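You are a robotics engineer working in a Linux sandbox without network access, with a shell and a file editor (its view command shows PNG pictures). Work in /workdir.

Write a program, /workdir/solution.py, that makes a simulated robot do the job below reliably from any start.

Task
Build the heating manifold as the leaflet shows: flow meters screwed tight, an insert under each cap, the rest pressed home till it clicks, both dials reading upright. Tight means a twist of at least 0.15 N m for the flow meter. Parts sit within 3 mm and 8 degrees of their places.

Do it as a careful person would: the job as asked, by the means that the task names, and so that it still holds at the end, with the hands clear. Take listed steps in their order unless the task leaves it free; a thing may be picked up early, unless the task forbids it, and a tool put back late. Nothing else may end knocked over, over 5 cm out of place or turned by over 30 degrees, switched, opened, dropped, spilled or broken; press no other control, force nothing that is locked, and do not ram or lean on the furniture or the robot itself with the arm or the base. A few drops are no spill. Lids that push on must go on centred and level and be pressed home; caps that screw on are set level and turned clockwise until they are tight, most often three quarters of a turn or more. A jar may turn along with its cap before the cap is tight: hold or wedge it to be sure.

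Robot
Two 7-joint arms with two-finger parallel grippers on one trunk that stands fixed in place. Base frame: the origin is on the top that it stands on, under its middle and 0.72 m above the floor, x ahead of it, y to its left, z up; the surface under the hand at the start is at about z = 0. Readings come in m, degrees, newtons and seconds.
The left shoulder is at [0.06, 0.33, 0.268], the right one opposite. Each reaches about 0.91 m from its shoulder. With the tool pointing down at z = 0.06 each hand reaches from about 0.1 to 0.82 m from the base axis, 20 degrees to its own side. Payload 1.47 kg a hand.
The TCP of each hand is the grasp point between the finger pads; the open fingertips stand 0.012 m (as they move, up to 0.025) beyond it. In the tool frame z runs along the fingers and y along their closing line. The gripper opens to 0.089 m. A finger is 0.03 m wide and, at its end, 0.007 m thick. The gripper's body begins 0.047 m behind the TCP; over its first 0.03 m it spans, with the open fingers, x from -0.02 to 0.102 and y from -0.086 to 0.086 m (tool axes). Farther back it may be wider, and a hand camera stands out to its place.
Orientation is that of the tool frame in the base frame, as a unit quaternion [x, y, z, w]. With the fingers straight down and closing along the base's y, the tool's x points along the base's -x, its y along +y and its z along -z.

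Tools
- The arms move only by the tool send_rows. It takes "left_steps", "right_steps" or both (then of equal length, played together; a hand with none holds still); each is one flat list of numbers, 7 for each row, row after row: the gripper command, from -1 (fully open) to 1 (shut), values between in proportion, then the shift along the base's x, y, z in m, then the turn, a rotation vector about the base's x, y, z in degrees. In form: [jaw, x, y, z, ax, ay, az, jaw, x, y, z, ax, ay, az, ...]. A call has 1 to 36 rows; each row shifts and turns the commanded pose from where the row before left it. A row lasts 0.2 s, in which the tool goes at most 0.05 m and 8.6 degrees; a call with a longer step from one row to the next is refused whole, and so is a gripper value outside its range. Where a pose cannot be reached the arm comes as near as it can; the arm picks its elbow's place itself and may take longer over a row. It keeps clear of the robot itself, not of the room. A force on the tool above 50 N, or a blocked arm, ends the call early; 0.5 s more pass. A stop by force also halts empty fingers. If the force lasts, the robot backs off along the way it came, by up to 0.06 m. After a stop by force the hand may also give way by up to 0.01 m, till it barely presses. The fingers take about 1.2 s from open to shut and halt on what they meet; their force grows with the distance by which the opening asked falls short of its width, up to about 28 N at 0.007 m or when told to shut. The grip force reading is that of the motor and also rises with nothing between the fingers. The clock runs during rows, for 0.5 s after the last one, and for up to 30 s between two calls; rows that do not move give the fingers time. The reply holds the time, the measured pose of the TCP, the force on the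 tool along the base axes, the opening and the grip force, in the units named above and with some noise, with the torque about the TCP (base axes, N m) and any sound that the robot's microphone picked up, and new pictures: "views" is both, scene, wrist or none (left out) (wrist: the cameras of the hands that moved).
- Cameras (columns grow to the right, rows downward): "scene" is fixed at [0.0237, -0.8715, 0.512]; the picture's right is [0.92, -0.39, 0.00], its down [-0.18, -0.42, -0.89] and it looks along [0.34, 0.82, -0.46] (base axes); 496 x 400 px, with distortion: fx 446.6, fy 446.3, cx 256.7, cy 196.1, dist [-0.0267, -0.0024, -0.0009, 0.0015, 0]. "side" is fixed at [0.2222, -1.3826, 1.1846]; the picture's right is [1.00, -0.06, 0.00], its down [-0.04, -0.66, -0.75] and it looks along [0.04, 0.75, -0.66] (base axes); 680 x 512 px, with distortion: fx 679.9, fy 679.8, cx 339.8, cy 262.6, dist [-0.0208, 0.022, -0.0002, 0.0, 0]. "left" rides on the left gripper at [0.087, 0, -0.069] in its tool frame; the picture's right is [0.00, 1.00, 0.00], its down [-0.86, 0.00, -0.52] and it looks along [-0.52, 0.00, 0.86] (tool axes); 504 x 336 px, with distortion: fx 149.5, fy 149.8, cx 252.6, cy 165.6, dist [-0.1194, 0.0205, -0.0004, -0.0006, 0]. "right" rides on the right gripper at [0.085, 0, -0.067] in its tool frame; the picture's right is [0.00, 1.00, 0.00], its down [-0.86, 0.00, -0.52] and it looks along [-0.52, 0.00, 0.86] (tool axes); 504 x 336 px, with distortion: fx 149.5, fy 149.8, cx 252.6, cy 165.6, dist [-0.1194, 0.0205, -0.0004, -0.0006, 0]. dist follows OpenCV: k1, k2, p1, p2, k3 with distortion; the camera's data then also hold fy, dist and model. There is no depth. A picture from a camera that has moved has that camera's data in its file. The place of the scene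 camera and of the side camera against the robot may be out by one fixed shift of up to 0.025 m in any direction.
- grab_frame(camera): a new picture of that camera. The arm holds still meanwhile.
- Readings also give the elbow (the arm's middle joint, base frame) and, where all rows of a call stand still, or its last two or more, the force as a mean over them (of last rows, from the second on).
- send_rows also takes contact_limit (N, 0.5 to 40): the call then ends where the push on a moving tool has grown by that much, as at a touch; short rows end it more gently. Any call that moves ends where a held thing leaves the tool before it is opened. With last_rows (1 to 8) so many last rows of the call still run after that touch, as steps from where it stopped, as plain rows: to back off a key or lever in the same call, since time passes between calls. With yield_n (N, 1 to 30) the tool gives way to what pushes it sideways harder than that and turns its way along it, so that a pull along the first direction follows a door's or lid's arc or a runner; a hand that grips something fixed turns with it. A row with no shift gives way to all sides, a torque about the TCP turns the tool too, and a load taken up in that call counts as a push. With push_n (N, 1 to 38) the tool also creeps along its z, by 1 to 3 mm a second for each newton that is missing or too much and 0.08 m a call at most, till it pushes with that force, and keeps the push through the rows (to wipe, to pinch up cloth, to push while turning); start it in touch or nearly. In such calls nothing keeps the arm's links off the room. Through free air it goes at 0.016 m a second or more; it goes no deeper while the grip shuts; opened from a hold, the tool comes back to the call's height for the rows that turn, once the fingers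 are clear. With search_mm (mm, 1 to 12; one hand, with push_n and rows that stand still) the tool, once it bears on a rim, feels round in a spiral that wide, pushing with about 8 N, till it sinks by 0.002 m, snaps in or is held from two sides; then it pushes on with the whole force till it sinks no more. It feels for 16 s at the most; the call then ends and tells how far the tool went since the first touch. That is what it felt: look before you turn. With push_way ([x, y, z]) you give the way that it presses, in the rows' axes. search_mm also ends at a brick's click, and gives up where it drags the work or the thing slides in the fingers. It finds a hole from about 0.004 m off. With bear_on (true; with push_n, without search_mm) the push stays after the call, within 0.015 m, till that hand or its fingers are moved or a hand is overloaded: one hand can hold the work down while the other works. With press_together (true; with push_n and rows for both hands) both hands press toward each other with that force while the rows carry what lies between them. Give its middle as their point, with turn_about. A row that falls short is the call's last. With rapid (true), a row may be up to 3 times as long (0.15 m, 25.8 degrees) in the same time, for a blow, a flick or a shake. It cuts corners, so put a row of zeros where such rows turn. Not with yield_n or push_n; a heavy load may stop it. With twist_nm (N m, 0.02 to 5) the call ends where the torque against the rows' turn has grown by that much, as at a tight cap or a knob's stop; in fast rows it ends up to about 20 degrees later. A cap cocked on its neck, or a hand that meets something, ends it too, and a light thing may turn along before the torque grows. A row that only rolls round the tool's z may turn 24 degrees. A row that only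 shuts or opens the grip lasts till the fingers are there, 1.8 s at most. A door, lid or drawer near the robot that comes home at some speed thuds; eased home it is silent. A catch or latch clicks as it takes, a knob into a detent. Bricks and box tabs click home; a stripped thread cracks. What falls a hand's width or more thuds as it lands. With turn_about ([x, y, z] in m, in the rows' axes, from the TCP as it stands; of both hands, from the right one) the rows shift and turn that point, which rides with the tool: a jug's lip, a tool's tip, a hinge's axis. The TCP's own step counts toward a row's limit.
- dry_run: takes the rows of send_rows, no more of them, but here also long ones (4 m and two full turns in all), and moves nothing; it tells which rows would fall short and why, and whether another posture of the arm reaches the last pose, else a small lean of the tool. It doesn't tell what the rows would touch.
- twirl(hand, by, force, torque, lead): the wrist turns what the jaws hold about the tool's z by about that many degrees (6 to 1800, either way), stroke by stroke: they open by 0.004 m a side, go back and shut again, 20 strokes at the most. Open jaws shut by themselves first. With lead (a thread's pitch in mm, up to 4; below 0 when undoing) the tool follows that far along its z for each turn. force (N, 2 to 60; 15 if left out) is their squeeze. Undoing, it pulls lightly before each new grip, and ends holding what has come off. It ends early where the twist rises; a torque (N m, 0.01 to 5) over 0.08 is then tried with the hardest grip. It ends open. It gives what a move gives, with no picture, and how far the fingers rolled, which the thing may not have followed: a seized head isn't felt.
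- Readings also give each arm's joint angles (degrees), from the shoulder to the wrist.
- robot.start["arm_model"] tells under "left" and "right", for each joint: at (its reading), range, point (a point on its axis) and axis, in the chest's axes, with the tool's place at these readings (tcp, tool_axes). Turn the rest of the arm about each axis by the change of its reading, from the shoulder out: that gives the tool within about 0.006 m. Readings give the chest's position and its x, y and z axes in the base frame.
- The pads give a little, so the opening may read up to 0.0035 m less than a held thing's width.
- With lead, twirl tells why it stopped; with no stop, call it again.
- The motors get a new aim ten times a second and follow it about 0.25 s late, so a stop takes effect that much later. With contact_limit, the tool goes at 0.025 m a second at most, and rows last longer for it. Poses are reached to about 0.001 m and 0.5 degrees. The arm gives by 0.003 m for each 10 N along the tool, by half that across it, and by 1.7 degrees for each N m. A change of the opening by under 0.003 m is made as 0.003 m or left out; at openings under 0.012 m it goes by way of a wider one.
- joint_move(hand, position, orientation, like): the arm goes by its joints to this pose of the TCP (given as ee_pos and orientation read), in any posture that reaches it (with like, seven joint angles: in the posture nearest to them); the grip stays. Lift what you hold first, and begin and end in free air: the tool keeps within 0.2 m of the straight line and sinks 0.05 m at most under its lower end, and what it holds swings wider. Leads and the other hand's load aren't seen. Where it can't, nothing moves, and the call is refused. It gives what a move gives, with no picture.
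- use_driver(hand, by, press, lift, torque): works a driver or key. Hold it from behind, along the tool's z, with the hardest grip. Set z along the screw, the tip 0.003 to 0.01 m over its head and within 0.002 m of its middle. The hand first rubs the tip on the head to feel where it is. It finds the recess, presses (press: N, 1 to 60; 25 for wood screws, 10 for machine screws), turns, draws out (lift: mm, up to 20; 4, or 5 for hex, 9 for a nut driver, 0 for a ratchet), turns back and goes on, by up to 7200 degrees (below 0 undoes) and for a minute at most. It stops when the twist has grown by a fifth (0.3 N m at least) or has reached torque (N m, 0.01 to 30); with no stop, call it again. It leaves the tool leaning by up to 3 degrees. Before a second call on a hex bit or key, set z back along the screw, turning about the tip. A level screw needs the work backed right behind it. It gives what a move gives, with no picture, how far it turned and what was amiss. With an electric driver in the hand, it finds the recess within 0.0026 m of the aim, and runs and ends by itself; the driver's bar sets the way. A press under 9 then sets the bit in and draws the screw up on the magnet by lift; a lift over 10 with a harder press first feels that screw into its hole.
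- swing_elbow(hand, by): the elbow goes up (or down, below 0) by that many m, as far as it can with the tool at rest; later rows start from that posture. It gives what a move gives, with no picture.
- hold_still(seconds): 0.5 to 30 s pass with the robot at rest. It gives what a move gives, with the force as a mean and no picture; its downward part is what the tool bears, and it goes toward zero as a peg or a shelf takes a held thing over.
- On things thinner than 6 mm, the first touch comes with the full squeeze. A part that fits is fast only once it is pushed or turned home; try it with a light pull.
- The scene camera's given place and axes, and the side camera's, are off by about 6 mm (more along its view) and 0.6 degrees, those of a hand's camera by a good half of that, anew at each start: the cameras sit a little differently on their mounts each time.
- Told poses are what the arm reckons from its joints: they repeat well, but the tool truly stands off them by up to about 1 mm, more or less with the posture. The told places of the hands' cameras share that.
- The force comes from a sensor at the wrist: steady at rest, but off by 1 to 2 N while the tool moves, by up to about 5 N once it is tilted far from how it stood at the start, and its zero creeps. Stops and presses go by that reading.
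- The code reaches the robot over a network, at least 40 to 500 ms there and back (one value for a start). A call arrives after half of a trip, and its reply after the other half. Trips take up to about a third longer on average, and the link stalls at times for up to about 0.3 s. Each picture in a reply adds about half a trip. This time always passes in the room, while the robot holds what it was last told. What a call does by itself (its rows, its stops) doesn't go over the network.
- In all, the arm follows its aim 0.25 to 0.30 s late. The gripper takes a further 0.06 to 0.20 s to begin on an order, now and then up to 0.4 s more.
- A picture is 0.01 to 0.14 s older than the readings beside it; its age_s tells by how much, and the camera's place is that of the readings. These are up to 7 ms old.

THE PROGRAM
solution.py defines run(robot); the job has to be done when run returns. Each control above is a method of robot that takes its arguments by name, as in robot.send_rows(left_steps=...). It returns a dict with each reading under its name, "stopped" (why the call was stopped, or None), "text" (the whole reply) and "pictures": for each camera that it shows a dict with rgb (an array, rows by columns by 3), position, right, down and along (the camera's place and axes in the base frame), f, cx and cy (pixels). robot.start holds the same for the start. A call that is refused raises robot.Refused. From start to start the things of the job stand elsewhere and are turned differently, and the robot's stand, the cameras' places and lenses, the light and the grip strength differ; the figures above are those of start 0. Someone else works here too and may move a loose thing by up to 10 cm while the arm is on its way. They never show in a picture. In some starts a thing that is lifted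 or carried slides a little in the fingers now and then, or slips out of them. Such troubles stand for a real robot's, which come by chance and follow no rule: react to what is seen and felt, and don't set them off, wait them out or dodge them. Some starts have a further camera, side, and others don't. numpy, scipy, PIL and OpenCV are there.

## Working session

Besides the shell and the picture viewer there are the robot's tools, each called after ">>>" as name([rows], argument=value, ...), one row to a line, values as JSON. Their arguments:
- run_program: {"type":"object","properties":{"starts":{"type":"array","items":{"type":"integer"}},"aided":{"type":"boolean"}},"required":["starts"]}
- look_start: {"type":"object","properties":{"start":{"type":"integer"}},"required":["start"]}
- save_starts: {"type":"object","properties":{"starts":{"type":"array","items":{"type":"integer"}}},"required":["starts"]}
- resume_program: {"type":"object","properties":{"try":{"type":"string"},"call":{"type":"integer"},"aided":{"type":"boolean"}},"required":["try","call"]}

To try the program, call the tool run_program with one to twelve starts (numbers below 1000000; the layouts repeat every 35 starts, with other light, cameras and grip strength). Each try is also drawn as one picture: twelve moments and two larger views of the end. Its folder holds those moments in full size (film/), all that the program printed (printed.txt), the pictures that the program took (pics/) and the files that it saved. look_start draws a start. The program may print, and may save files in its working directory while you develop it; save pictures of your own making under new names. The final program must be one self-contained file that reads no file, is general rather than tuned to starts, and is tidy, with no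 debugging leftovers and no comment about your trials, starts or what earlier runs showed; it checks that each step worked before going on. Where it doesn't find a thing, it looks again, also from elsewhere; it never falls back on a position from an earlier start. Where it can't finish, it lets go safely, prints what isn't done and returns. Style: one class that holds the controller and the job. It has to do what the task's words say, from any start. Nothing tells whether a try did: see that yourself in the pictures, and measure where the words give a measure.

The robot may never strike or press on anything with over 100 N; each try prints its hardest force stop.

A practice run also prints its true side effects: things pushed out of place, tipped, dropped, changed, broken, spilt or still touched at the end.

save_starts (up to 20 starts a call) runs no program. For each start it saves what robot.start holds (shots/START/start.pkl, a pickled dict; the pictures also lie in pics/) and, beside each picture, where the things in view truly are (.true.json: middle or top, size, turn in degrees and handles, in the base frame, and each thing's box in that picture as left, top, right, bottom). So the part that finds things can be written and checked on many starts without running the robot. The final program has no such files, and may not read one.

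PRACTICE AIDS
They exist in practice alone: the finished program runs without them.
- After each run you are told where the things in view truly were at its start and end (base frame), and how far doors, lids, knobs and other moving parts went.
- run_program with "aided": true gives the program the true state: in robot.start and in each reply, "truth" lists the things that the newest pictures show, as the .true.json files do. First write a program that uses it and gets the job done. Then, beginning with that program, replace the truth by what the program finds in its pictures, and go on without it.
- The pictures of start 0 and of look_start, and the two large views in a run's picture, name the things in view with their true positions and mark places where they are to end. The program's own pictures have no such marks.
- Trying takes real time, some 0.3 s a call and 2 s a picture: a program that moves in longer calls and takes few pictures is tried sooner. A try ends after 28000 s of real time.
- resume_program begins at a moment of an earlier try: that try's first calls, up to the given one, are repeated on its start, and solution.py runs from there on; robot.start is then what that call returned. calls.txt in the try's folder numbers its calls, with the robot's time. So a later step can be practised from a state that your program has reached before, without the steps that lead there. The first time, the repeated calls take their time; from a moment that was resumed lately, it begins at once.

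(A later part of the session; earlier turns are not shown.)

```bash
cd /workdir/src; cat b_arm.py
```

```text
    # ---------------------------------------------------------------- the arms' model

    def frames(self, hand, joints):
        """The frames of the links, and last of the tool, for each row of joint angles."""
        joints = np.atleast_2d(joints)
        side = MIRROR[hand]
        frame = np.tile(self.pose(*(SHOULDER * (1, side, 1))), (len(joints), 1, 1))
        frames = [frame]
        for i, pivot in enumerate(PIVOTS):
            step = np.tile(np.eye(4), (len(joints), 1, 1))
            step[:, :3, :3] = self.turn(1, joints[:, i]) if i % 2 else self.turn(2, side * joints[:, i])
            step[:, :3, 3] = pivot - step[:, :3, :3] @ pivot
            frame = frame @ step
            frames.append(frame)
        return frames + [frame @ self.pose(*TOOL_POINT, yaw=180)]

    def postures(self, hand, pose):
        """All postures that reach a pose, sampled along the last joint, and how awkward each one is."""
        side = MIRROR[hand]
        q7 = np.repeat(np.arange(-165, 165.1, 1.5), 4)
        wrist_way, shoulder_way = np.tile([1, 1, -1, -1], len(q7) // 4), np.tile([1, -1], len(q7) // 2)
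        upper, fore = PIVOTS[3], PIVOTS[4] - PIVOTS[3]
        flange = pose[:3, :3] @ self.turn(2, 180 - side * q7)
        span = pose[:3, 3] - flange @ (TOOL_POINT - PIVOTS[5]) - SHOULDER * (1, side, 1)
        with np.errstate(invalid='ignore'):
            bend = ((span ** 2).sum(1) - upper @ upper - fore @ fore) / np.sqrt(4 * (upper @ upper) * (fore @ fore))
            q4 = np.degrees(np.arccos(bend) + np.arctan2(upper[0], upper[2]) - np.arctan2(fore[0], fore[2]))
            in_fore = self.turn(1, -q4) @ upper + fore
            in_flange = np.einsum('ni,nij->nj', span, flange)
            q6 = np.degrees(np.arctan2(-in_flange[:, 0], in_flange[:, 2])
                            + wrist_way * np.arccos(in_fore[:, 2] / np.hypot(in_flange[:, 0], in_flange[:, 2])))
            wrist = flange @ self.turn(1, -q6)
            in_wrist = np.einsum('ni,nij->nj', span, wrist) * np.sign(in_fore[:, :1])
            q5 = np.degrees(np.arctan2(-in_wrist[:, 1], in_wrist[:, 0]))
            arm = wrist @ self.turn(2, -q5) @ self.turn(1, -q4)
            q2 = shoulder_way * np.degrees(np.arccos(arm[:, 2, 2]))
        q1 = np.degrees(np.arctan2(shoulder_way * arm[:, 1, 2], shoulder_way * arm[:, 0, 2]))
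        q3 = np.degrees(np.arctan2(shoulder_way * arm[:, 2, 1], -shoulder_way * arm[:, 2, 0]))
        lean = np.degrees(np.abs(np.arcsin(arm[:, 2, 1])))
        # With the elbow in an upright plane, the first and the third joint share one turn: the first takes it all.
        upright = lean < 1.5
        q1 = np.where(upright, (q1 + q3 + 180) % 360 - 180, q1)
        q2 = np.where(upright, q2 * np.cos(np.radians(q3)), q2)
        q3 = np.where(upright, 0, q3)
        joints = np.c_[side * q1, q2, side * q3, q4, side * q5, (q6 + 180) % 360 - 180, q7]
        spare = np.minimum(joints - LOWEST, HIGHEST - joints)
        cost = lean + 0.3 * np.abs(q3) + 0.2 * np.abs(q5) + np.maximum(10 - spare, 0).sum(1)
        good = np.all(spare > 0, axis=1) & (lean < 40) & (np.abs(q1) < 150)
        return joints[good], cost[good]

    def posture_near(self, hand, pose, like):
        joints, cost = self.postures(hand, pose)
        return joints[np.argmin(np.abs(joints - like).sum(1) + cost)] if len(joints) else None

    def arm_balls(self, hand, joints):
        """Balls that cover the links, as x, y, z and radius, for each row of joint angles."""
        frames = self.frames(hand, joints)
        balls = []
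        for index, first, last, radius in LINKS:
            local = np.linspace(first, last, 4) * (1, MIRROR[hand], 1)
            centres = local @ frames[index][:, :3, :3].transpose(0, 2, 1) + frames[index][:, None, :3, 3]
            balls.append(np.concatenate([centres, np.full(centres.shape[:2] + (1,), radius)], 2))
        return np.concatenate(balls, 1)

    @staticmethod
    def fingertip(width):
        """How far the fingertips stand beyond the TCP at an opening."""
        return 0.0255 - 0.013 * (width / FULL_OPENING) ** 3

    def tool_balls(self, width):
        """Balls that cover the fingers, the gripper, its camera and what it holds, in the tool's frame."""
        tip = self.fingertip(width)
        profile = [(0, 0), (0.0075, 0), (0.0075, 0.009), (0, 0.018), (0.0115, 0.018), (0.0115, 0.029), (0.017, 0.04),
                   (0.027, 0.052), (0.037, 0.064)]
        balls = [(x, side * (width / 2 + out), tip - back, 0.0005 + 0.05 * back)
                 for x in np.linspace(-FINGER_HALF, FINGER_HALF, 7) for side in (-1, 1) for out, back in profile]
        balls += [(x, y, -0.064, 0.02) for x in (-0.018, 0, 0.018) for y in np.linspace(-0.05, 0.05, 6)]
        balls += [(x, y, -0.079, 0.023) for x in (0.06, 0.093) for y in (-0.012, 0.012)]
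        balls += [(-0.04, y, -0.094, 0.024) for y in (-0.02, 0, 0.02)] + [(0, 0, z, 0.056) for z in (-0.105, -0.14)]
        return np.array(balls)

    def moved_balls(self, pose, balls):
        return np.c_[self.apply(pose, balls[:, :3]), balls[:, 3]]

    def part_balls(self, part, pose):
        points = np.concatenate([piece.points[::max(1, len(piece.points) // 16)] for piece in part.shape])
        return np.c_[self.apply(pose, points), np.zeros(len(points))]

    # ---------------------------------------------------------------- the room's model

    def columns(self, shape, pose):
        """Upright columns that hold a thing: x, y, yaw, two half widths, the corners' radius and the top."""
        if pose[2, 2] < 0.98:
            points = self.apply(pose, np.concatenate([piece.points for piece in shape]))
            (x, y), size, yaw = cv2.minAreaRect((1000 * points[:, :2]).astype(np.float32))
            return [(x / 1000, y / 1000, yaw, size[0] / 2000, size[1] / 2000, 0, points[:, 2].max())]
        return [(*self.apply(pose, (x, y, 0))[:2], self.yaw(pose), a, b, radius, top + pose[2, 3])
                for x, y, a, b, radius, top in (piece.column for piece in shape)]

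    def room(self, hand, without=None):
        """What this hand has to keep clear of."""
        columns = [(0, 0, 0, 0, 0, 0.07, 0.1), (-0.03, 0, 0, 0.03, 0, 0.035, 1.0)] + self.blocks
        if self.manifold is not None:
            columns += self.columns(self.steel_shape() + self.brass_shape(), self.manifold)
        for part in self.parts:
            if part is not without and part is not self.held:
                columns += self.columns(part.shape, part.pose)
        other = self.other(hand)
        joints = self.joints(other) if self.active is None else PARKED
        tool = self.moved_balls(self.frames(other, joints)[-1][0], self.tool_balls(FULL_OPENING)[::7])
        return Record(columns=np.array(columns), balls=np.r_[self.arm_balls(other, joints)[0], tool])

    @staticmethod
    def column_gaps(columns, points):
        """The gap from each point (rows) to each column."""
        x, y, z = points.T[:, :, None]
        cx, cy, yaw, a, b, corner, top = columns.T
        cos, sin = np.cos(np.radians(yaw)), np.sin(np.radians(yaw))
        aside = np.hypot(np.maximum(np.abs((x - cx) * cos + (y - cy) * sin) - a, 0),
                         np.maximum(np.abs((y - cy) * cos - (x - cx) * sin) - b, 0)) - corner
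        above = z - top
        return np.where((aside > 0) & (above > 0), np.hypot(aside, above), np.maximum(aside, above))

    def leaflet_gaps(self, points):
        """The gap from each point to the leaflet, which leans back from its lower edge."""
        if self.leaflet is None:
            return np.ones(len(points))
        x, y, z = self.apply(np.linalg.inv(self.leaflet), points).T
        lean = np.radians(LEAFLET_LEAN)
        sides = np.array([z * np.sin(lean) - x * np.cos(lean), np.abs(y) - LEAFLET_HALF, z - LEAFLET_HEIGHT])
        return np.linalg.norm(np.maximum(sides, 0), axis=0) + np.minimum(sides.max(0), 0) - 0.004 - 0.03 * z

    def gaps(self, room, balls, bases=True):
        """The gap from each ball (rows) to each thing in the room."""
        balls = balls.reshape(-1, 4)
        x, y, z, radius = balls.T[:, :, None]
        things = self.column_gaps(np.r_[room.columns, BASES] if bases else room.columns, balls[:, :3])
        ox, oy, oz, size = room.balls.T
        other_arm = (np.sqrt((x - ox) ** 2 + (y - oy) ** 2 + (z - oz) ** 2) - size).min(1, keepdims=True) - 0.015
        return np.c_[things, z, self.left_edge - y, self.leaflet_gaps(balls[:, :3]), other_arm] - radius

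    def carried_balls(self, hand):
        balls = self.tool_balls(self.opening(hand))
        if self.held is not None and hand == self.active:
            balls = np.r_[balls, self.part_balls(self.held, self.held.hold)]
        return balls

    def clearance(self, hand, joints, room, tool):
        """The least gap between the room and an arm, for each row of joint angles."""
        poses = self.frames(hand, joints)[-1]
        arm = self.arm_balls(hand, joints)
        gripper = np.array([self.moved_balls(pose, tool) for pose in poses])
        return np.min([self.gaps(room, balls, bases).reshape(len(poses), -1).min(1)
                       for balls, bases in ((arm[:, :12], False), (arm[:, 12:], True), (gripper, True))], axis=0)

    # ---------------------------------------------------------------- moving

    @staticmethod
    def other(hand):
        return 'left' if hand == 'right' else 'right'

    def joints(self, hand):
        return np.array(self.state[hand + '_joint angles'], float)

    def opening(self, hand):
        return self.state[hand + '_gripper_width']

    def tool(self, hand):
        pose = self.pose(*self.state[hand + '_ee_pos'])
        pose[:3, :3] = Rotation.from_quat(self.state[hand + '_orientation']).as_matrix()
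        return pose

    def call(self, control, **arguments):
        """Runs one of the robot's controls and keeps its readings."""
        reply = getattr(self.robot, control)(**arguments)
        self.state.update(reply)
        self.clicked |= any(sound in str(reply.get('heard')) for sound in ('snap', 'click'))
        self.debug(control, arguments, reply)  #D
        return reply

    def rows(self, hand, steps, **options):
        flat = [float(value) for step in steps for value in (self.jaw[hand], *step)]
        return self.call('send_rows', **{hand + '_steps': flat}, **options)

    def set_jaws(self, hand, width):
        jaw = float(np.clip(1 - 2 * width / FULL_OPENING, -1, 1))
        if jaw != self.jaw[hand]:
            self.jaw[hand] = jaw
            self.rows(hand, np.zeros((1, 6)))

    def glide(self, hand, poses, step=0.025, exact=False, **options):
        """Takes the tool in straight lines through poses near by, and tells whether it got to the last one."""
        steps, now = [], self.tool(hand)
        for pose in poses:
            shift, twist = self.difference(now, pose)
            count = int(np.ceil(max(np.linalg.norm(shift) / step, np.linalg.norm(twist) / 4, 1)))
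            steps += [np.r_[shift, twist] / count] * count
            now = pose
        for first in range(0, len(steps), 36):
            if self.rows(hand, steps[first:first + 36], **options)['stopped']:
                return False
        if exact and not self.alike(self.tool(hand), now, 0.0008, 0.8):
            return self.glide(hand, [now], step, **options)
        return self.alike(self.tool(hand), now, 0.003, 2)

    def way_is_free(self, hand, first, last, room, tool):
        """Whether the joints can run evenly from one posture to another."""
        path = np.linspace(first, last, int(np.clip(np.abs(last - first).max() / 3, 8, 40)))
        points = self.frames(hand, path)[-1][:, :3, 3]
        stray = np.linalg.norm(points - np.linspace(points[0], points[-1], len(points)), axis=1)
        if stray.max() > 0.18 or points[:, 2].min() < min(points[0, 2], points[-1, 2]) - 0.04:
            return False
        gaps = self.clearance(hand, path, room, tool)
        away = np.minimum(np.linalg.norm(points - points[0], axis=1), np.linalg.norm(points - points[-1], axis=1))
        needed = np.minimum(min(gaps[0], gaps[-1], 0.01) - 0.002 + 0.2 * away, 0.025)
        return bool(np.all(gaps > needed) and gaps.min() > min(gaps[0] - 0.002, 0))

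    def route(self, hand, goal, barred):
        """The postures on a free way to the goal, by way of raised ones where the straight way is not free."""
        start = self.joints(hand)
        room, tool = self.room(hand), self.carried_balls(hand)
        tool = np.r_[tool[:FINGER_BALLS:3], tool[FINGER_BALLS:]]
        if (start.round(-1).tobytes(), goal.round(-1).tobytes()) not in barred \
                and self.way_is_free(hand, start, goal, room, tool):
            return [goal]
        nodes = [start, goal, PARKED]
        for joints in (start, goal):
            pose = self.frames(hand, joints)[-1][0]
            raised = [self.posture_near(hand, self.shifted(pose, lift * UP), joints) for lift in (0.06, 0.13)]
            nodes += [q for q in raised if q is not None] + [joints - (0, by, 0, 0, 0, -by, 0) for by in (12, 30)]
        nodes += [(start + goal) / 2 - (0, by, 0, 0, 0, -by, 0) for by in (15, 35)]
        nodes += [np.r_[joints[0] + joints[2], PARKED[1:4], joints[4], 60, joints[6]] for joints in (start, goal)]
        nodes = nodes[:3] + [np.clip(q, LOWEST, HIGHEST) for q in nodes[3:]]
        queue, done = [(0.0, [0])], set()
        while queue:
            cost, way = heapq.heappop(queue)
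            if way[-1] in done:
                continue
            if len(way) > 1:
                first, last = nodes[way[-2]], nodes[way[-1]]
                if (first.round(-1).tobytes(), last.round(-1).tobytes()) in barred \
                        or not self.way_is_free(hand, first, last, room, tool):
                    continue
            if way[-1] == 1:
                return [nodes[i] for i in way[1:]]
            done.add(way[-1])
            for i in set(range(len(nodes))) - done:
                heapq.heappush(queue, (cost + 40 + np.linalg.norm(nodes[i] - nodes[way[-1]]), way + [i]))
        return None

    def travel(self, hand, goal, pose=None):
        """Takes an arm through free air to a posture, and tells whether it got there."""
        barred = set()
        for _ in range(10):
            way = self.route(hand, goal, barred)
            if way is None:
                return False
            start, joints = self.joints(hand), way[0]
            aim = pose if len(way) == 1 and pose is not None else self.frames(hand, joints)[-1][0]
            leg = (start.round(-1).tobytes(), joints.round(-1).tobytes())
            try:
                reply = self.call('joint_move', hand=hand, position=aim[:3, 3].tolist(), like=joints.tolist(),
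                                  orientation=Rotation.from_matrix(aim[:3, :3]).as_quat().tolist())
            except self.robot.Refused:
                barred.add(leg)
                if len(barred) > 3:
                    return False
                continue
            if reply['stopped']:
                return False
            if len(way) == 1:
                return True
        return False

    def take_over(self, hand):
        """Parks the other arm, so that this one has the bench to itself."""
        other = self.other(hand)
        if np.abs(self.joints(other) - PARKED).max() > 25 and not self.travel(other, PARKED):
            raise RuntimeError(f'the {other} arm found no way to its parking place')
        self.active = hand
```

```bash
cd /workdir/src; cat f_job.py z_run.py
```

```text
    # ---------------------------------------------------------------- planning grasps

    def grasp(self, kind, yaw, lean=0, offset=0.0):
        """The tool's pose on an upright part, with the part's axis this far along the fingers' width."""
        data = KINDS[kind]
        pose = self.pose(yaw=yaw, pitch=180 + lean)
        tip = self.fingertip(data.width)
        pose[:3, 3] = -pose[:3, :3] @ (offset, 0, tip - 0.006)
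        return self.shifted(pose, UP * (data.tip - self.apply(pose, [(x, 0, tip) for x in (-FINGER_HALF, FINGER_HALF)])[:, 2].min()))

    def overlap(self, kind, lean, offset):
        """How far the fingers reach down over a part, at its axis."""
        edge = self.apply(self.grasp(kind, 0, lean, offset), (offset, 0, self.fingertip(KINDS[kind].width)))
        return KINDS[kind].top - edge[2]

    def station(self, hand, pose, width, room, load, least_lift):
        """How an arm gets straight down to a pose from free air above it, and at what cost; None where it can't."""
        tool = self.tool_balls(width)
        placed = self.moved_balls(pose, tool)
        shaft = [placed[FINGER_BALLS:] + (0, 0, lift, 0.008) for lift in np.arange(0.04, 0.21 - pose[2, 3], 0.04)]
        gaps = self.gaps(room, np.concatenate([placed] + shaft)).min(0)
        if gaps.min() < 0.0005:
            return None
        crowding = ((np.maximum(0.008 - gaps, 0) / 0.001) ** 2).sum()
        hover = self.free_above(pose, np.r_[tool, load], room, least_lift)
        joints, cost = self.postures(hand, pose)
        options = []
        for flipped in (False, True):
            family = np.flatnonzero((np.abs(joints[:, 4]) > 90) == flipped)
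            if not len(family):
                continue
            best = family[cost[family].argmin()]
            above = self.posture_near(hand, hover, joints[best])
            if above is None or np.abs(above - joints[best]).max() > 45:
                continue
            balls = self.arm_balls(hand, [joints[best], above])
            gap = min(self.gaps(room, balls[:, :12], False).min(), self.gaps(room, balls[:, 12:]).min())
            if gap > 0.008:
                effort = cost[best] + 1000 * max(0.03 - gap, 0) + 0.3 * np.abs(above - joints[best]).max()
                options.append(Record(hand=hand, pose=pose, hover=hover, joints=above, width=width, cost=crowding + effort))
        return min(options, key=lambda option: option.cost, default=None)

    def free_above(self, pose, balls, room, least_lift):
        """The lowest pose straight above this one at which the gripper is well clear of everything."""
        for lift in np.arange(least_lift, 0.13, 0.01):
            if self.gaps(room, self.moved_balls(self.shifted(pose, lift * UP), balls), False)[:, :-3].min() > 0.012:
                break
        return self.shifted(pose, lift * UP)

    def place_options(self, hand, job, part, hold):
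        """The stations at which a hand that holds a part like this can seat it."""
        data, room = KINDS[job.kind], self.room(hand, part)
        turns = (0,) if job.kind in KEYED else range(0, 360, 15)
        start = self.yaw(job.seat @ np.linalg.inv(hold)) if len(turns) > 1 else 0
        poses = [job.seat @ self.pose(yaw=turn - start) @ np.linalg.inv(hold) for turn in turns]
        stations = [self.station(hand, pose, data.width + 0.009, room, self.part_balls(part, hold), job.travel + 0.02)
                    for pose in poses]
        return [self.burden(station, job.failures) for station in stations if station]

    def burden(self, station, failures):
        """Makes a station dearer for each like one that has failed."""
        for hand, pose in failures:
            if hand == station.hand:
                station.cost += 15 + 60 * (pose[:3, 2] @ station.pose[:3, 2] > 0.99) * (pose[:3, 0] @ station.pose[:3, 0] > 0.5) \
                    + 300 * self.alike(pose, station.pose, 0.02, 10)
        return station

    def plan_pick(self, job, parts):
        """The best grasp on one of these parts, among those that can also seat it."""
        data = KINDS[job.kind]
        styles = [(1.5 * abs(lean) + 4000 * abs(offset), lean, offset) for lean in range(-data.lean, data.lean + 1, 15)
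                  for offset in (0, -0.005, 0.005, -0.009, 0.009) if self.overlap(job.kind, lean, offset) > 0.0042]
        best, places = None, {}
        for price, lean, offset in sorted(styles):
            for part, hand in product(parts, MIRROR):
                if best and price > best.cost - 25:
                    return best
                if np.linalg.norm(part.pose[:2, 3] - SHOULDER[:2] * (1, MIRROR[hand])) > 0.72 + 0.004 * abs(lean):
                    continue
                room = self.room(hand, part)
                keyed = job.kind == 'handle'
                stand = part.pose if keyed else self.pose(*part.pose[:3, 3])
                for yaw in (-90, 90) if keyed else range(0, 360, 15):
                    pose = stand @ self.grasp(job.kind, yaw, lean, offset)
                    station = self.station(hand, pose, data.width + 0.012, room, np.zeros((0, 4)), 0.055)
                    if station is None:
                        station = self.station(hand, pose, data.width + 0.007, room, np.zeros((0, 4)), 0.055)
                        if station is None:
                            continue
                        station.cost += 60
                    there = self.alike(self.tool(hand), station.hover, 0.015, 8)
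                    self.burden(station, part.failures).cost += price + 25 * (hand != self.active) + (0 if there else 15) \
                        + 0.05 * np.linalg.norm(station.joints - self.joints(hand))
                    if best and station.cost > best.cost:
                        continue
                    key = (hand, lean, offset, (id(part), yaw) if job.kind in KEYED else None)
                    if key not in places:
                        places[key] = self.place_options(hand, job, part, np.linalg.inv(pose) @ part.pose)
                    station.cost += min((place.cost + 0.05 * np.linalg.norm(place.joints - station.joints)
                                         for place in places[key]), default=np.inf)
                    if station.cost < (best.cost if best else np.inf):
                        best = Record(**vars(station), part=part, there=there)
                        best.style = (yaw, lean, offset)  #D
        return best

    def way_out(self, hand, part):
        """The least sideways shift after which a gripped part rises clear of the manifold."""
        columns = np.array(self.columns(self.steel_shape(), self.manifold))
        outline = self.apply(part.pose, np.concatenate([piece.points for piece in part.shape])) + 0.009 * UP
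        room, tool = self.room(hand, part), self.moved_balls(self.tool(hand), self.tool_balls(self.opening(hand)))
        for distance in np.arange(0, 0.03, 0.002):
            shifts = distance * self.turn(2, np.arange(0, 360, 15))[:, :, 0]
            gaps = [self.column_gaps(columns, outline + shift).min() for shift in shifts]
            for i in np.argsort(gaps)[::-1]:
                if gaps[i] > 0.001 and self.gaps(room, tool + (*shifts[i][:2], 0.002, 0)).min() > -0.001:
                    return shifts[i]
        return np.zeros(3)

    # ---------------------------------------------------------------- the job

    def survey(self):
        """Finds the manifold, calibrates both hand cameras on it and lists the jobs in the leaflet's order."""
        views = [self.make_view(hand, self.robot.start['pictures'][hand]) for hand in MIRROR]
        for view in views:
            self.note_bench(view)
        self.manifold, score = self.spot_manifold(views)
        views = []
        for hand in MIRROR:
            self.set_jaws(hand, FULL_OPENING)
            own = []
            for y, height in ((-0.22, 0.2), (-0.05, 0.135), (0.05, 0.15), (0.22, 0.2)):
                own += filter(None, [self.look_at(hand, self.apply(self.manifold, (0, y, 0)), height, own[-2:])])
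            views += own
        for view in views:
            self.note_bench(view)
        share, count = self.calibrate(views)
        self.log('calibrated', share, count, self.manifold[:2, 3], self.yaw(self.manifold), self.mount)  #D
        for view in views:
            self.notice(view)
        places = [('flow meter', 'red', BAR, y) for y in PORTS]
        places += [(kind, colour, -BAR, y) for kind, colour in (('valve insert', None), ('cap', 'blue')) for y in PORTS]
        places += [('air vent', None, x, VENT_SOCKET) for x in (BAR, -BAR)]
        places += [(kind, colour, x, y) for kind, y in (('thermometer', DIAL_SOCKET), ('handle', SPINDLE))
                   for colour, x in (('red', BAR), ('blue', -BAR))]
        self.jobs = [Record(kind=kind, colour=colour, seat=self.manifold @ self.pose(x, y, KINDS[kind].seat), done=False,
                            travel=KINDS[kind].mouth - KINDS[kind].seat, failures=[], fitting=True) for kind, colour, x, y in places]

    def search(self, job):
        """Looks over the bench until all the parts that this job and its like still need are found."""
        needed = sum(not other.done for other in self.jobs if (other.kind, other.colour) == (job.kind, job.colour))
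        side = 1 if job.kind in ('flow meter', 'valve insert') else -1
        spots = [(-0.04, 0.38 * side), (-0.14, 0.27 * side), (0.09, 0.3 * side), (-0.1, 0.46 * side), (0.07, 0.46 * side),
                 (-0.15, 0.1), (0, 0.1), (-0.15, -0.1), (0, -0.1), (0.12, 0), (-0.1, -0.35 * side), (0.07, -0.35 * side)]
        for x, y in spots:
            if len(self.loose(job)) >= needed:
                return
            self.look_around(self.apply(self.manifold, (x, y, 0)))

    def look_around(self, spot):
        """Looks at a spot with the hand that gets there best."""
        def awkward(hand):
            reach = np.linalg.norm(spot[:2] - SHOULDER[:2] * (1, MIRROR[hand]))
            return max(reach - 0.6, 0.2 - reach, 0) + 0.02 * (hand != self.active)

        for hand in sorted(MIRROR, key=awkward):
            view = self.look_at(hand, spot)
            if view:
                self.notice(view)
                return

    def holds(self, hand, kind):
        return -0.005 < self.opening(hand) - KINDS[kind].width < 0.003

    def approach(self, job):
        """Brings a hand above a part for the job and measures the part from there; gives the grasp's plan."""
        plan = self.plan_pick(job, self.loose(job))
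        for _ in range(4):
            if plan is None:
                return None
            hand, part = plan.hand, plan.part
            self.log('plan', hand, part.kind, part.pose[:3, 3], plan.style, round(plan.cost), plan.joints)  #D
            self.take_over(hand)
            self.set_jaws(hand, plan.width)
            if self.travel(hand, plan.joints, plan.hover):
                view = self.take_view(hand)
                self.notice(view)
                self.check(part, 'hover')  #D
                if part.view is view:
                    width, plan = plan.width, self.plan_pick(job, [part])
                    if plan and plan.there and plan.width == width:
                        return plan
                    continue
            part.failures.append((hand, plan.pose))
            plan = self.plan_pick(job, self.loose(job))
        return None

    def fetch(self, job):
        """Picks up a part for the job, and tells whether a hand holds it."""
        plan = self.approach(job)
        if plan is None:
            return False
        hand, part = plan.hand, plan.part
        above = self.shifted(plan.pose, UP * (self.tool(hand)[2, 3] - plan.pose[2, 3]))
        seen = None
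        if self.glide(hand, [above, plan.pose], 0.005, True, contact_limit=6):
            seen = self.measure(self.take_view(hand), part.kind, part.colour, part.pose, self.cover(), True)
        if seen:
            self.log('low', (seen.pose - part.pose)[:3, 3] @ plan.pose[:3, :3] * 1000, seen.share, seen.count, self.yaw(seen.pose))  #D
            self.check(seen, 'low')  #D
        if seen and np.linalg.norm(seen.pose[:2, 3] - part.pose[:2, 3]) < 0.004:
            part.pose = seen.pose
            self.set_jaws(hand, 0)
            if self.holds(hand, part.kind):
                self.lift(hand, part)
                return True
            self.set_jaws(hand, plan.width)
        self.log('MISSED')  #D
        part.failures.append((hand, plan.pose))
        self.glide(hand, [above], 0.012)
        self.notice(self.take_view(hand))
        return False

    def lift(self, hand, part):
        """Raises a gripped part into free air."""
        part.hold = np.linalg.inv(self.tool(hand)) @ part.pose
        part.hold[1, 3] = 0
        aside = self.shifted(self.tool(hand), self.way_out(hand, part) + 0.002 * UP)
        self.held = part
        self.glide(hand, [aside, self.free_above(aside, self.carried_balls(hand), self.room(hand), 0.04)], 0.012)

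    def check_hold(self, hand):
        """Measures how far the part has slid down between the fingers, and how a dial has turned."""
        part, view = self.held, self.take_view(hand)
        start = view.tool @ part.hold

        def pose_of(numbers):
            return self.shifted(start, numbers[0] * view.tool[:3, 1] + numbers[1] * UP)

        numbers, share, count = self.fit([view], part.shape, pose_of, (0.001, 0.004), None, (6, 4, 3, 2, 1.5, 1.5))
        self.log('hold', numbers * 1000, share, count)  #D
        self.check(Record(kind=part.kind, pose=view.tool @ part.hold), 'held')  #D
        turn = self.dial_turn(view, pose_of(numbers)) if part.kind == 'thermometer' else 0
        slide = min(numbers[1], 0) if share > 0.55 else 0
        part.hold = np.linalg.inv(view.tool) @ self.shifted(start, slide * UP) @ self.pose(yaw=turn)

    def press(self, hand, job, home):
        """Feeds the held part into its place and presses it home; tells whether it sits."""
        data = KINDS[job.kind]

        def short():
            return self.tool(hand)[2, 3] - home[2, 3] - data.catch

        self.clicked = False
        self.glide(hand, [self.shifted(home, UP * (data.catch - 0.001))], 0.002, contact_limit=4)
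        if short() > 0.0025:
            self.rows(hand, np.zeros((2, 6)), push_n=10, search_mm=4, push_way=[0, 0, -1])
        if short() > min(0.5 * (job.travel - data.catch), 0.005):
            return False
        for force in (16, 24, 34) if job.kind in CLICKING else (10,):
            if not self.clicked:
                self.rows(hand, np.zeros((3, 6)), push_n=force, push_way=[0, 0, -1])
        self.log('pressed', (self.tool(hand) - home)[:3, 3] * 1000, self.clicked)  #D
        return self.clicked or job.kind not in CLICKING

    def install(self, job):
        """Carries the held part to its place and seats it; tells whether it sits."""
        hand, part = self.active, self.held
        options = self.place_options(hand, job, part, part.hold)
        if not options or not self.holds(hand, part.kind):
            return False
        plan = min(options, key=lambda place: place.cost + 0.05 * np.linalg.norm(place.joints - self.joints(hand)))
        self.log('place', job.kind, job.seat[:3, 3], round(plan.cost), plan.joints)  #D
        if not self.travel(hand, plan.joints, plan.hover):
            job.failures.append((hand, plan.pose))
            return False
        self.check_hold(hand)
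        seat = job.seat
        if job.kind not in KEYED:
            seat = self.pose(*seat[:3, 3], self.yaw(self.tool(hand) @ part.hold))
        home = seat @ np.linalg.inv(part.hold)
        if not self.holds(hand, part.kind) or not self.alike(home, plan.pose, 0.02, 15):
            return False
        mouth = self.shifted(home, UP * (job.travel + 0.005))
        self.glide(hand, [self.shifted(mouth, 0.01 * UP), mouth], 0.005, True, contact_limit=6)
        if not job.fitting:
            self.glide(hand, [self.shifted(home, -0.002 * UP)], 0.002, contact_limit=4)
            self.set_jaws(hand, plan.width)
            self.held, part.pose = None, seat
            self.glide(hand, [plan.hover, self.shifted(plan.hover, 0.03 * UP)])
            return True
        if not self.press(hand, job, home):
            self.log('NOT SEATED', (self.tool(hand) - home)[:3, 3] * 1000)  #D
            self.take_view(hand)  #D
            self.check(Record(kind=part.kind, pose=self.tool(hand) @ part.hold), 'stuck')  #D
            job.failures.append((hand, plan.pose))
            self.glide(hand, [plan.hover], 0.012)
            return False
        self.set_jaws(hand, plan.width)
        self.held, part.fitted, part.pose = None, True, seat
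        if job.kind == 'flow meter':
            self.tighten(hand, part)
        self.glide(hand, [self.free_above(self.tool(hand), self.carried_balls(hand), self.room(hand), 0.055)])
        seen = self.measure(self.take_view(hand), part.kind, part.colour, seat, self.cover(part), True)
        self.log('fitted', seen and ((seen.pose - seat)[:3, 3] * 1000, round(seen.share, 2), seen.count, round(self.yaw(seen.pose), 1)))  #D
        self.check(part, 'fitted')  #D
        return True

    def tighten(self, hand, part):
        """Screws in the flow meter between the open fingers, and tells whether it came tight."""
        stand = self.pose(*part.pose[:3, 3] + KINDS[part.kind].catch * UP)
        self.glide(hand, [stand @ self.grasp(part.kind, self.yaw(self.tool(hand)))], 0.005, True)
        turned, tight = 0, False
        for _ in range(4):
            reply = self.call('twirl', hand=hand, by=1800, torque=TIGHT, lead=THREAD_PITCH)
            self.jaw[hand] = 1 - 2 * self.opening(hand) / FULL_OPENING
            turned += reply.get('fingers rolled', 0)
            tight = 'twist' in str(reply['stopped']) and turned > 0.8 * THREAD_TURN
            if tight or turned > 1.8 * THREAD_TURN:
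                break
        self.log('TIGHT' if tight else 'NOT TIGHT', turned)  #D
        return tight

    def room_when_fitted(self, job):
        """The parts as they will stand when a job's turn has come."""
        earlier = self.jobs[:next(i for i, other in enumerate(self.jobs) if other is job)]
        return [part for part in self.loose() if part.kind == job.kind] + [
            Record(kind=other.kind, colour=other.colour, shape=self.shape(other.kind, other.colour), pose=other.seat, fitted=True)
            for other in earlier]

    def free_spot(self, part):
        """A job that lays a part down on a free piece of the bench, near where it is."""
        room = self.room(self.active, part)
        spots = self.apply(self.manifold, self.plane(np.arange(-0.08, 0.09, 0.02), np.arange(-0.5, -0.26, 0.02), 0).reshape(-1, 3))
        gaps = np.minimum(self.column_gaps(np.r_[room.columns, BASES], spots).min(1), self.leaflet_gaps(spots))
        x, y, _ = spots[np.argmax(np.minimum(gaps, 0.07) - 0.1 * np.linalg.norm(spots - part.pose[:3, 3], axis=1))]
        return Record(kind=part.kind, colour=part.colour, seat=self.pose(x, y), travel=0.002, failures=[], fitting=False)

    def make_room(self):
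        """Lays aside each handle that the parts fitted before it would hem in."""
        for job in self.jobs[-2:]:
            self.search(job)
            present, self.parts = self.parts, self.room_when_fitted(job)
            plan = self.plan_pick(job, self.loose(job))
            self.parts = present
            if self.loose(job) and (plan is None or plan.cost > 220):
                self.log('ASIDE', job.colour, plan and plan.cost)  #D
                aside = self.free_spot(self.loose(job)[0])
                if self.plan_pick(aside, self.loose(job)):
                    self.carry_out(aside)

    def carry_out(self, job):
        for _ in range(6):
            if self.held is None:
                self.search(job)
                if not self.fetch(job):
                    continue
            if self.install(job):
                return True
            if not self.holds(self.active, job.kind):
                self.log('LOST', job.kind)  #D
                self.take_view(self.active)  #D
                self.log('TRUTH', [(t['name'], t['centre'], t['tilt']) for t in self.truth or [] if job.kind in t['name']])  #D
                self.forget(self.held)
                self.held = None
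        return False

    def run(self):
        self.survey()
        for job in self.jobs:
            if job is self.jobs[0] or job is self.jobs[12]:
                self.make_room()
            self.log('JOB', job.kind, job.colour)  #D
            job.done = self.carry_out(job)
            if not job.done:
                print('Not done:', job.kind, job.colour)
                if self.held:
                    break
        self.travel(self.active, PARKED)

    def log(self, *words):  #D
        with np.printoptions(precision=4, suppress=True, linewidth=250), open('log.txt', 'a') as f:  #D
            print(self.state.get('clock'), *[w.round(1) if isinstance(w, np.ndarray) and np.abs(w).max() > 1 else round(w, 2) if isinstance(w, float) else w for w in words], file=f)  #D
  #D
    def debug(self, control, arguments, reply):  #D
        hand = arguments.get('hand') or ('left' if 'left_steps' in arguments else 'right')  #D
        self.calls = getattr(self, 'calls', 0) + 1  #D
        extra = {k: v for k, v in reply.items() if not k.startswith(('left', 'right', 'chest')) and k not in ('text', 'pictures', 'clock', 'truth', 'arm_model') and v is not None}  #D
        off = np.abs(self.joints(hand) - arguments['like']).max().round() if 'like' in arguments else ''  #D
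        extra = {k[-22:]: re.sub(r'stopped in row \d+ \(\w+ hand\): |; the commanded pose is now the measured one', '', v) if isinstance(v, str) else v for k, v in extra.items() if not k.startswith('stopped in')}  #D
        control += str(arguments.get('push_n', '')) + 's' * ('search_mm' in arguments)  #D
        self.log('   ', control, hand[0], self.tool(hand)[:3, 3], self.joints(hand).round().astype(int), off, 'F', reply.get(hand + '_wrist_force'), 'w', str(self.opening(hand)), extra or '')  #D
  #D
    def check(self, part, tag):  #D
        same = [t for t in getattr(self, 'truth', None) or [] if part.kind in t['name']]  #D
        if same:  #D
            mid = self.apply(part.pose, (0, 0, same[0]['size'][2] / 2))  #D
            t = min(same, key=lambda t: np.linalg.norm(t['centre'] - mid))  #D
            self.log('truth', tag, t['name'], 'err', ((mid - t['centre']) * 1000).round(1), 'yaw', round(float(self.yaw(part.pose)) - 90, 1), t['yaw'], 'tilt', t['tilt'])  #D
  #D

def run(robot):
    ManifoldBuilder(robot).run()
```

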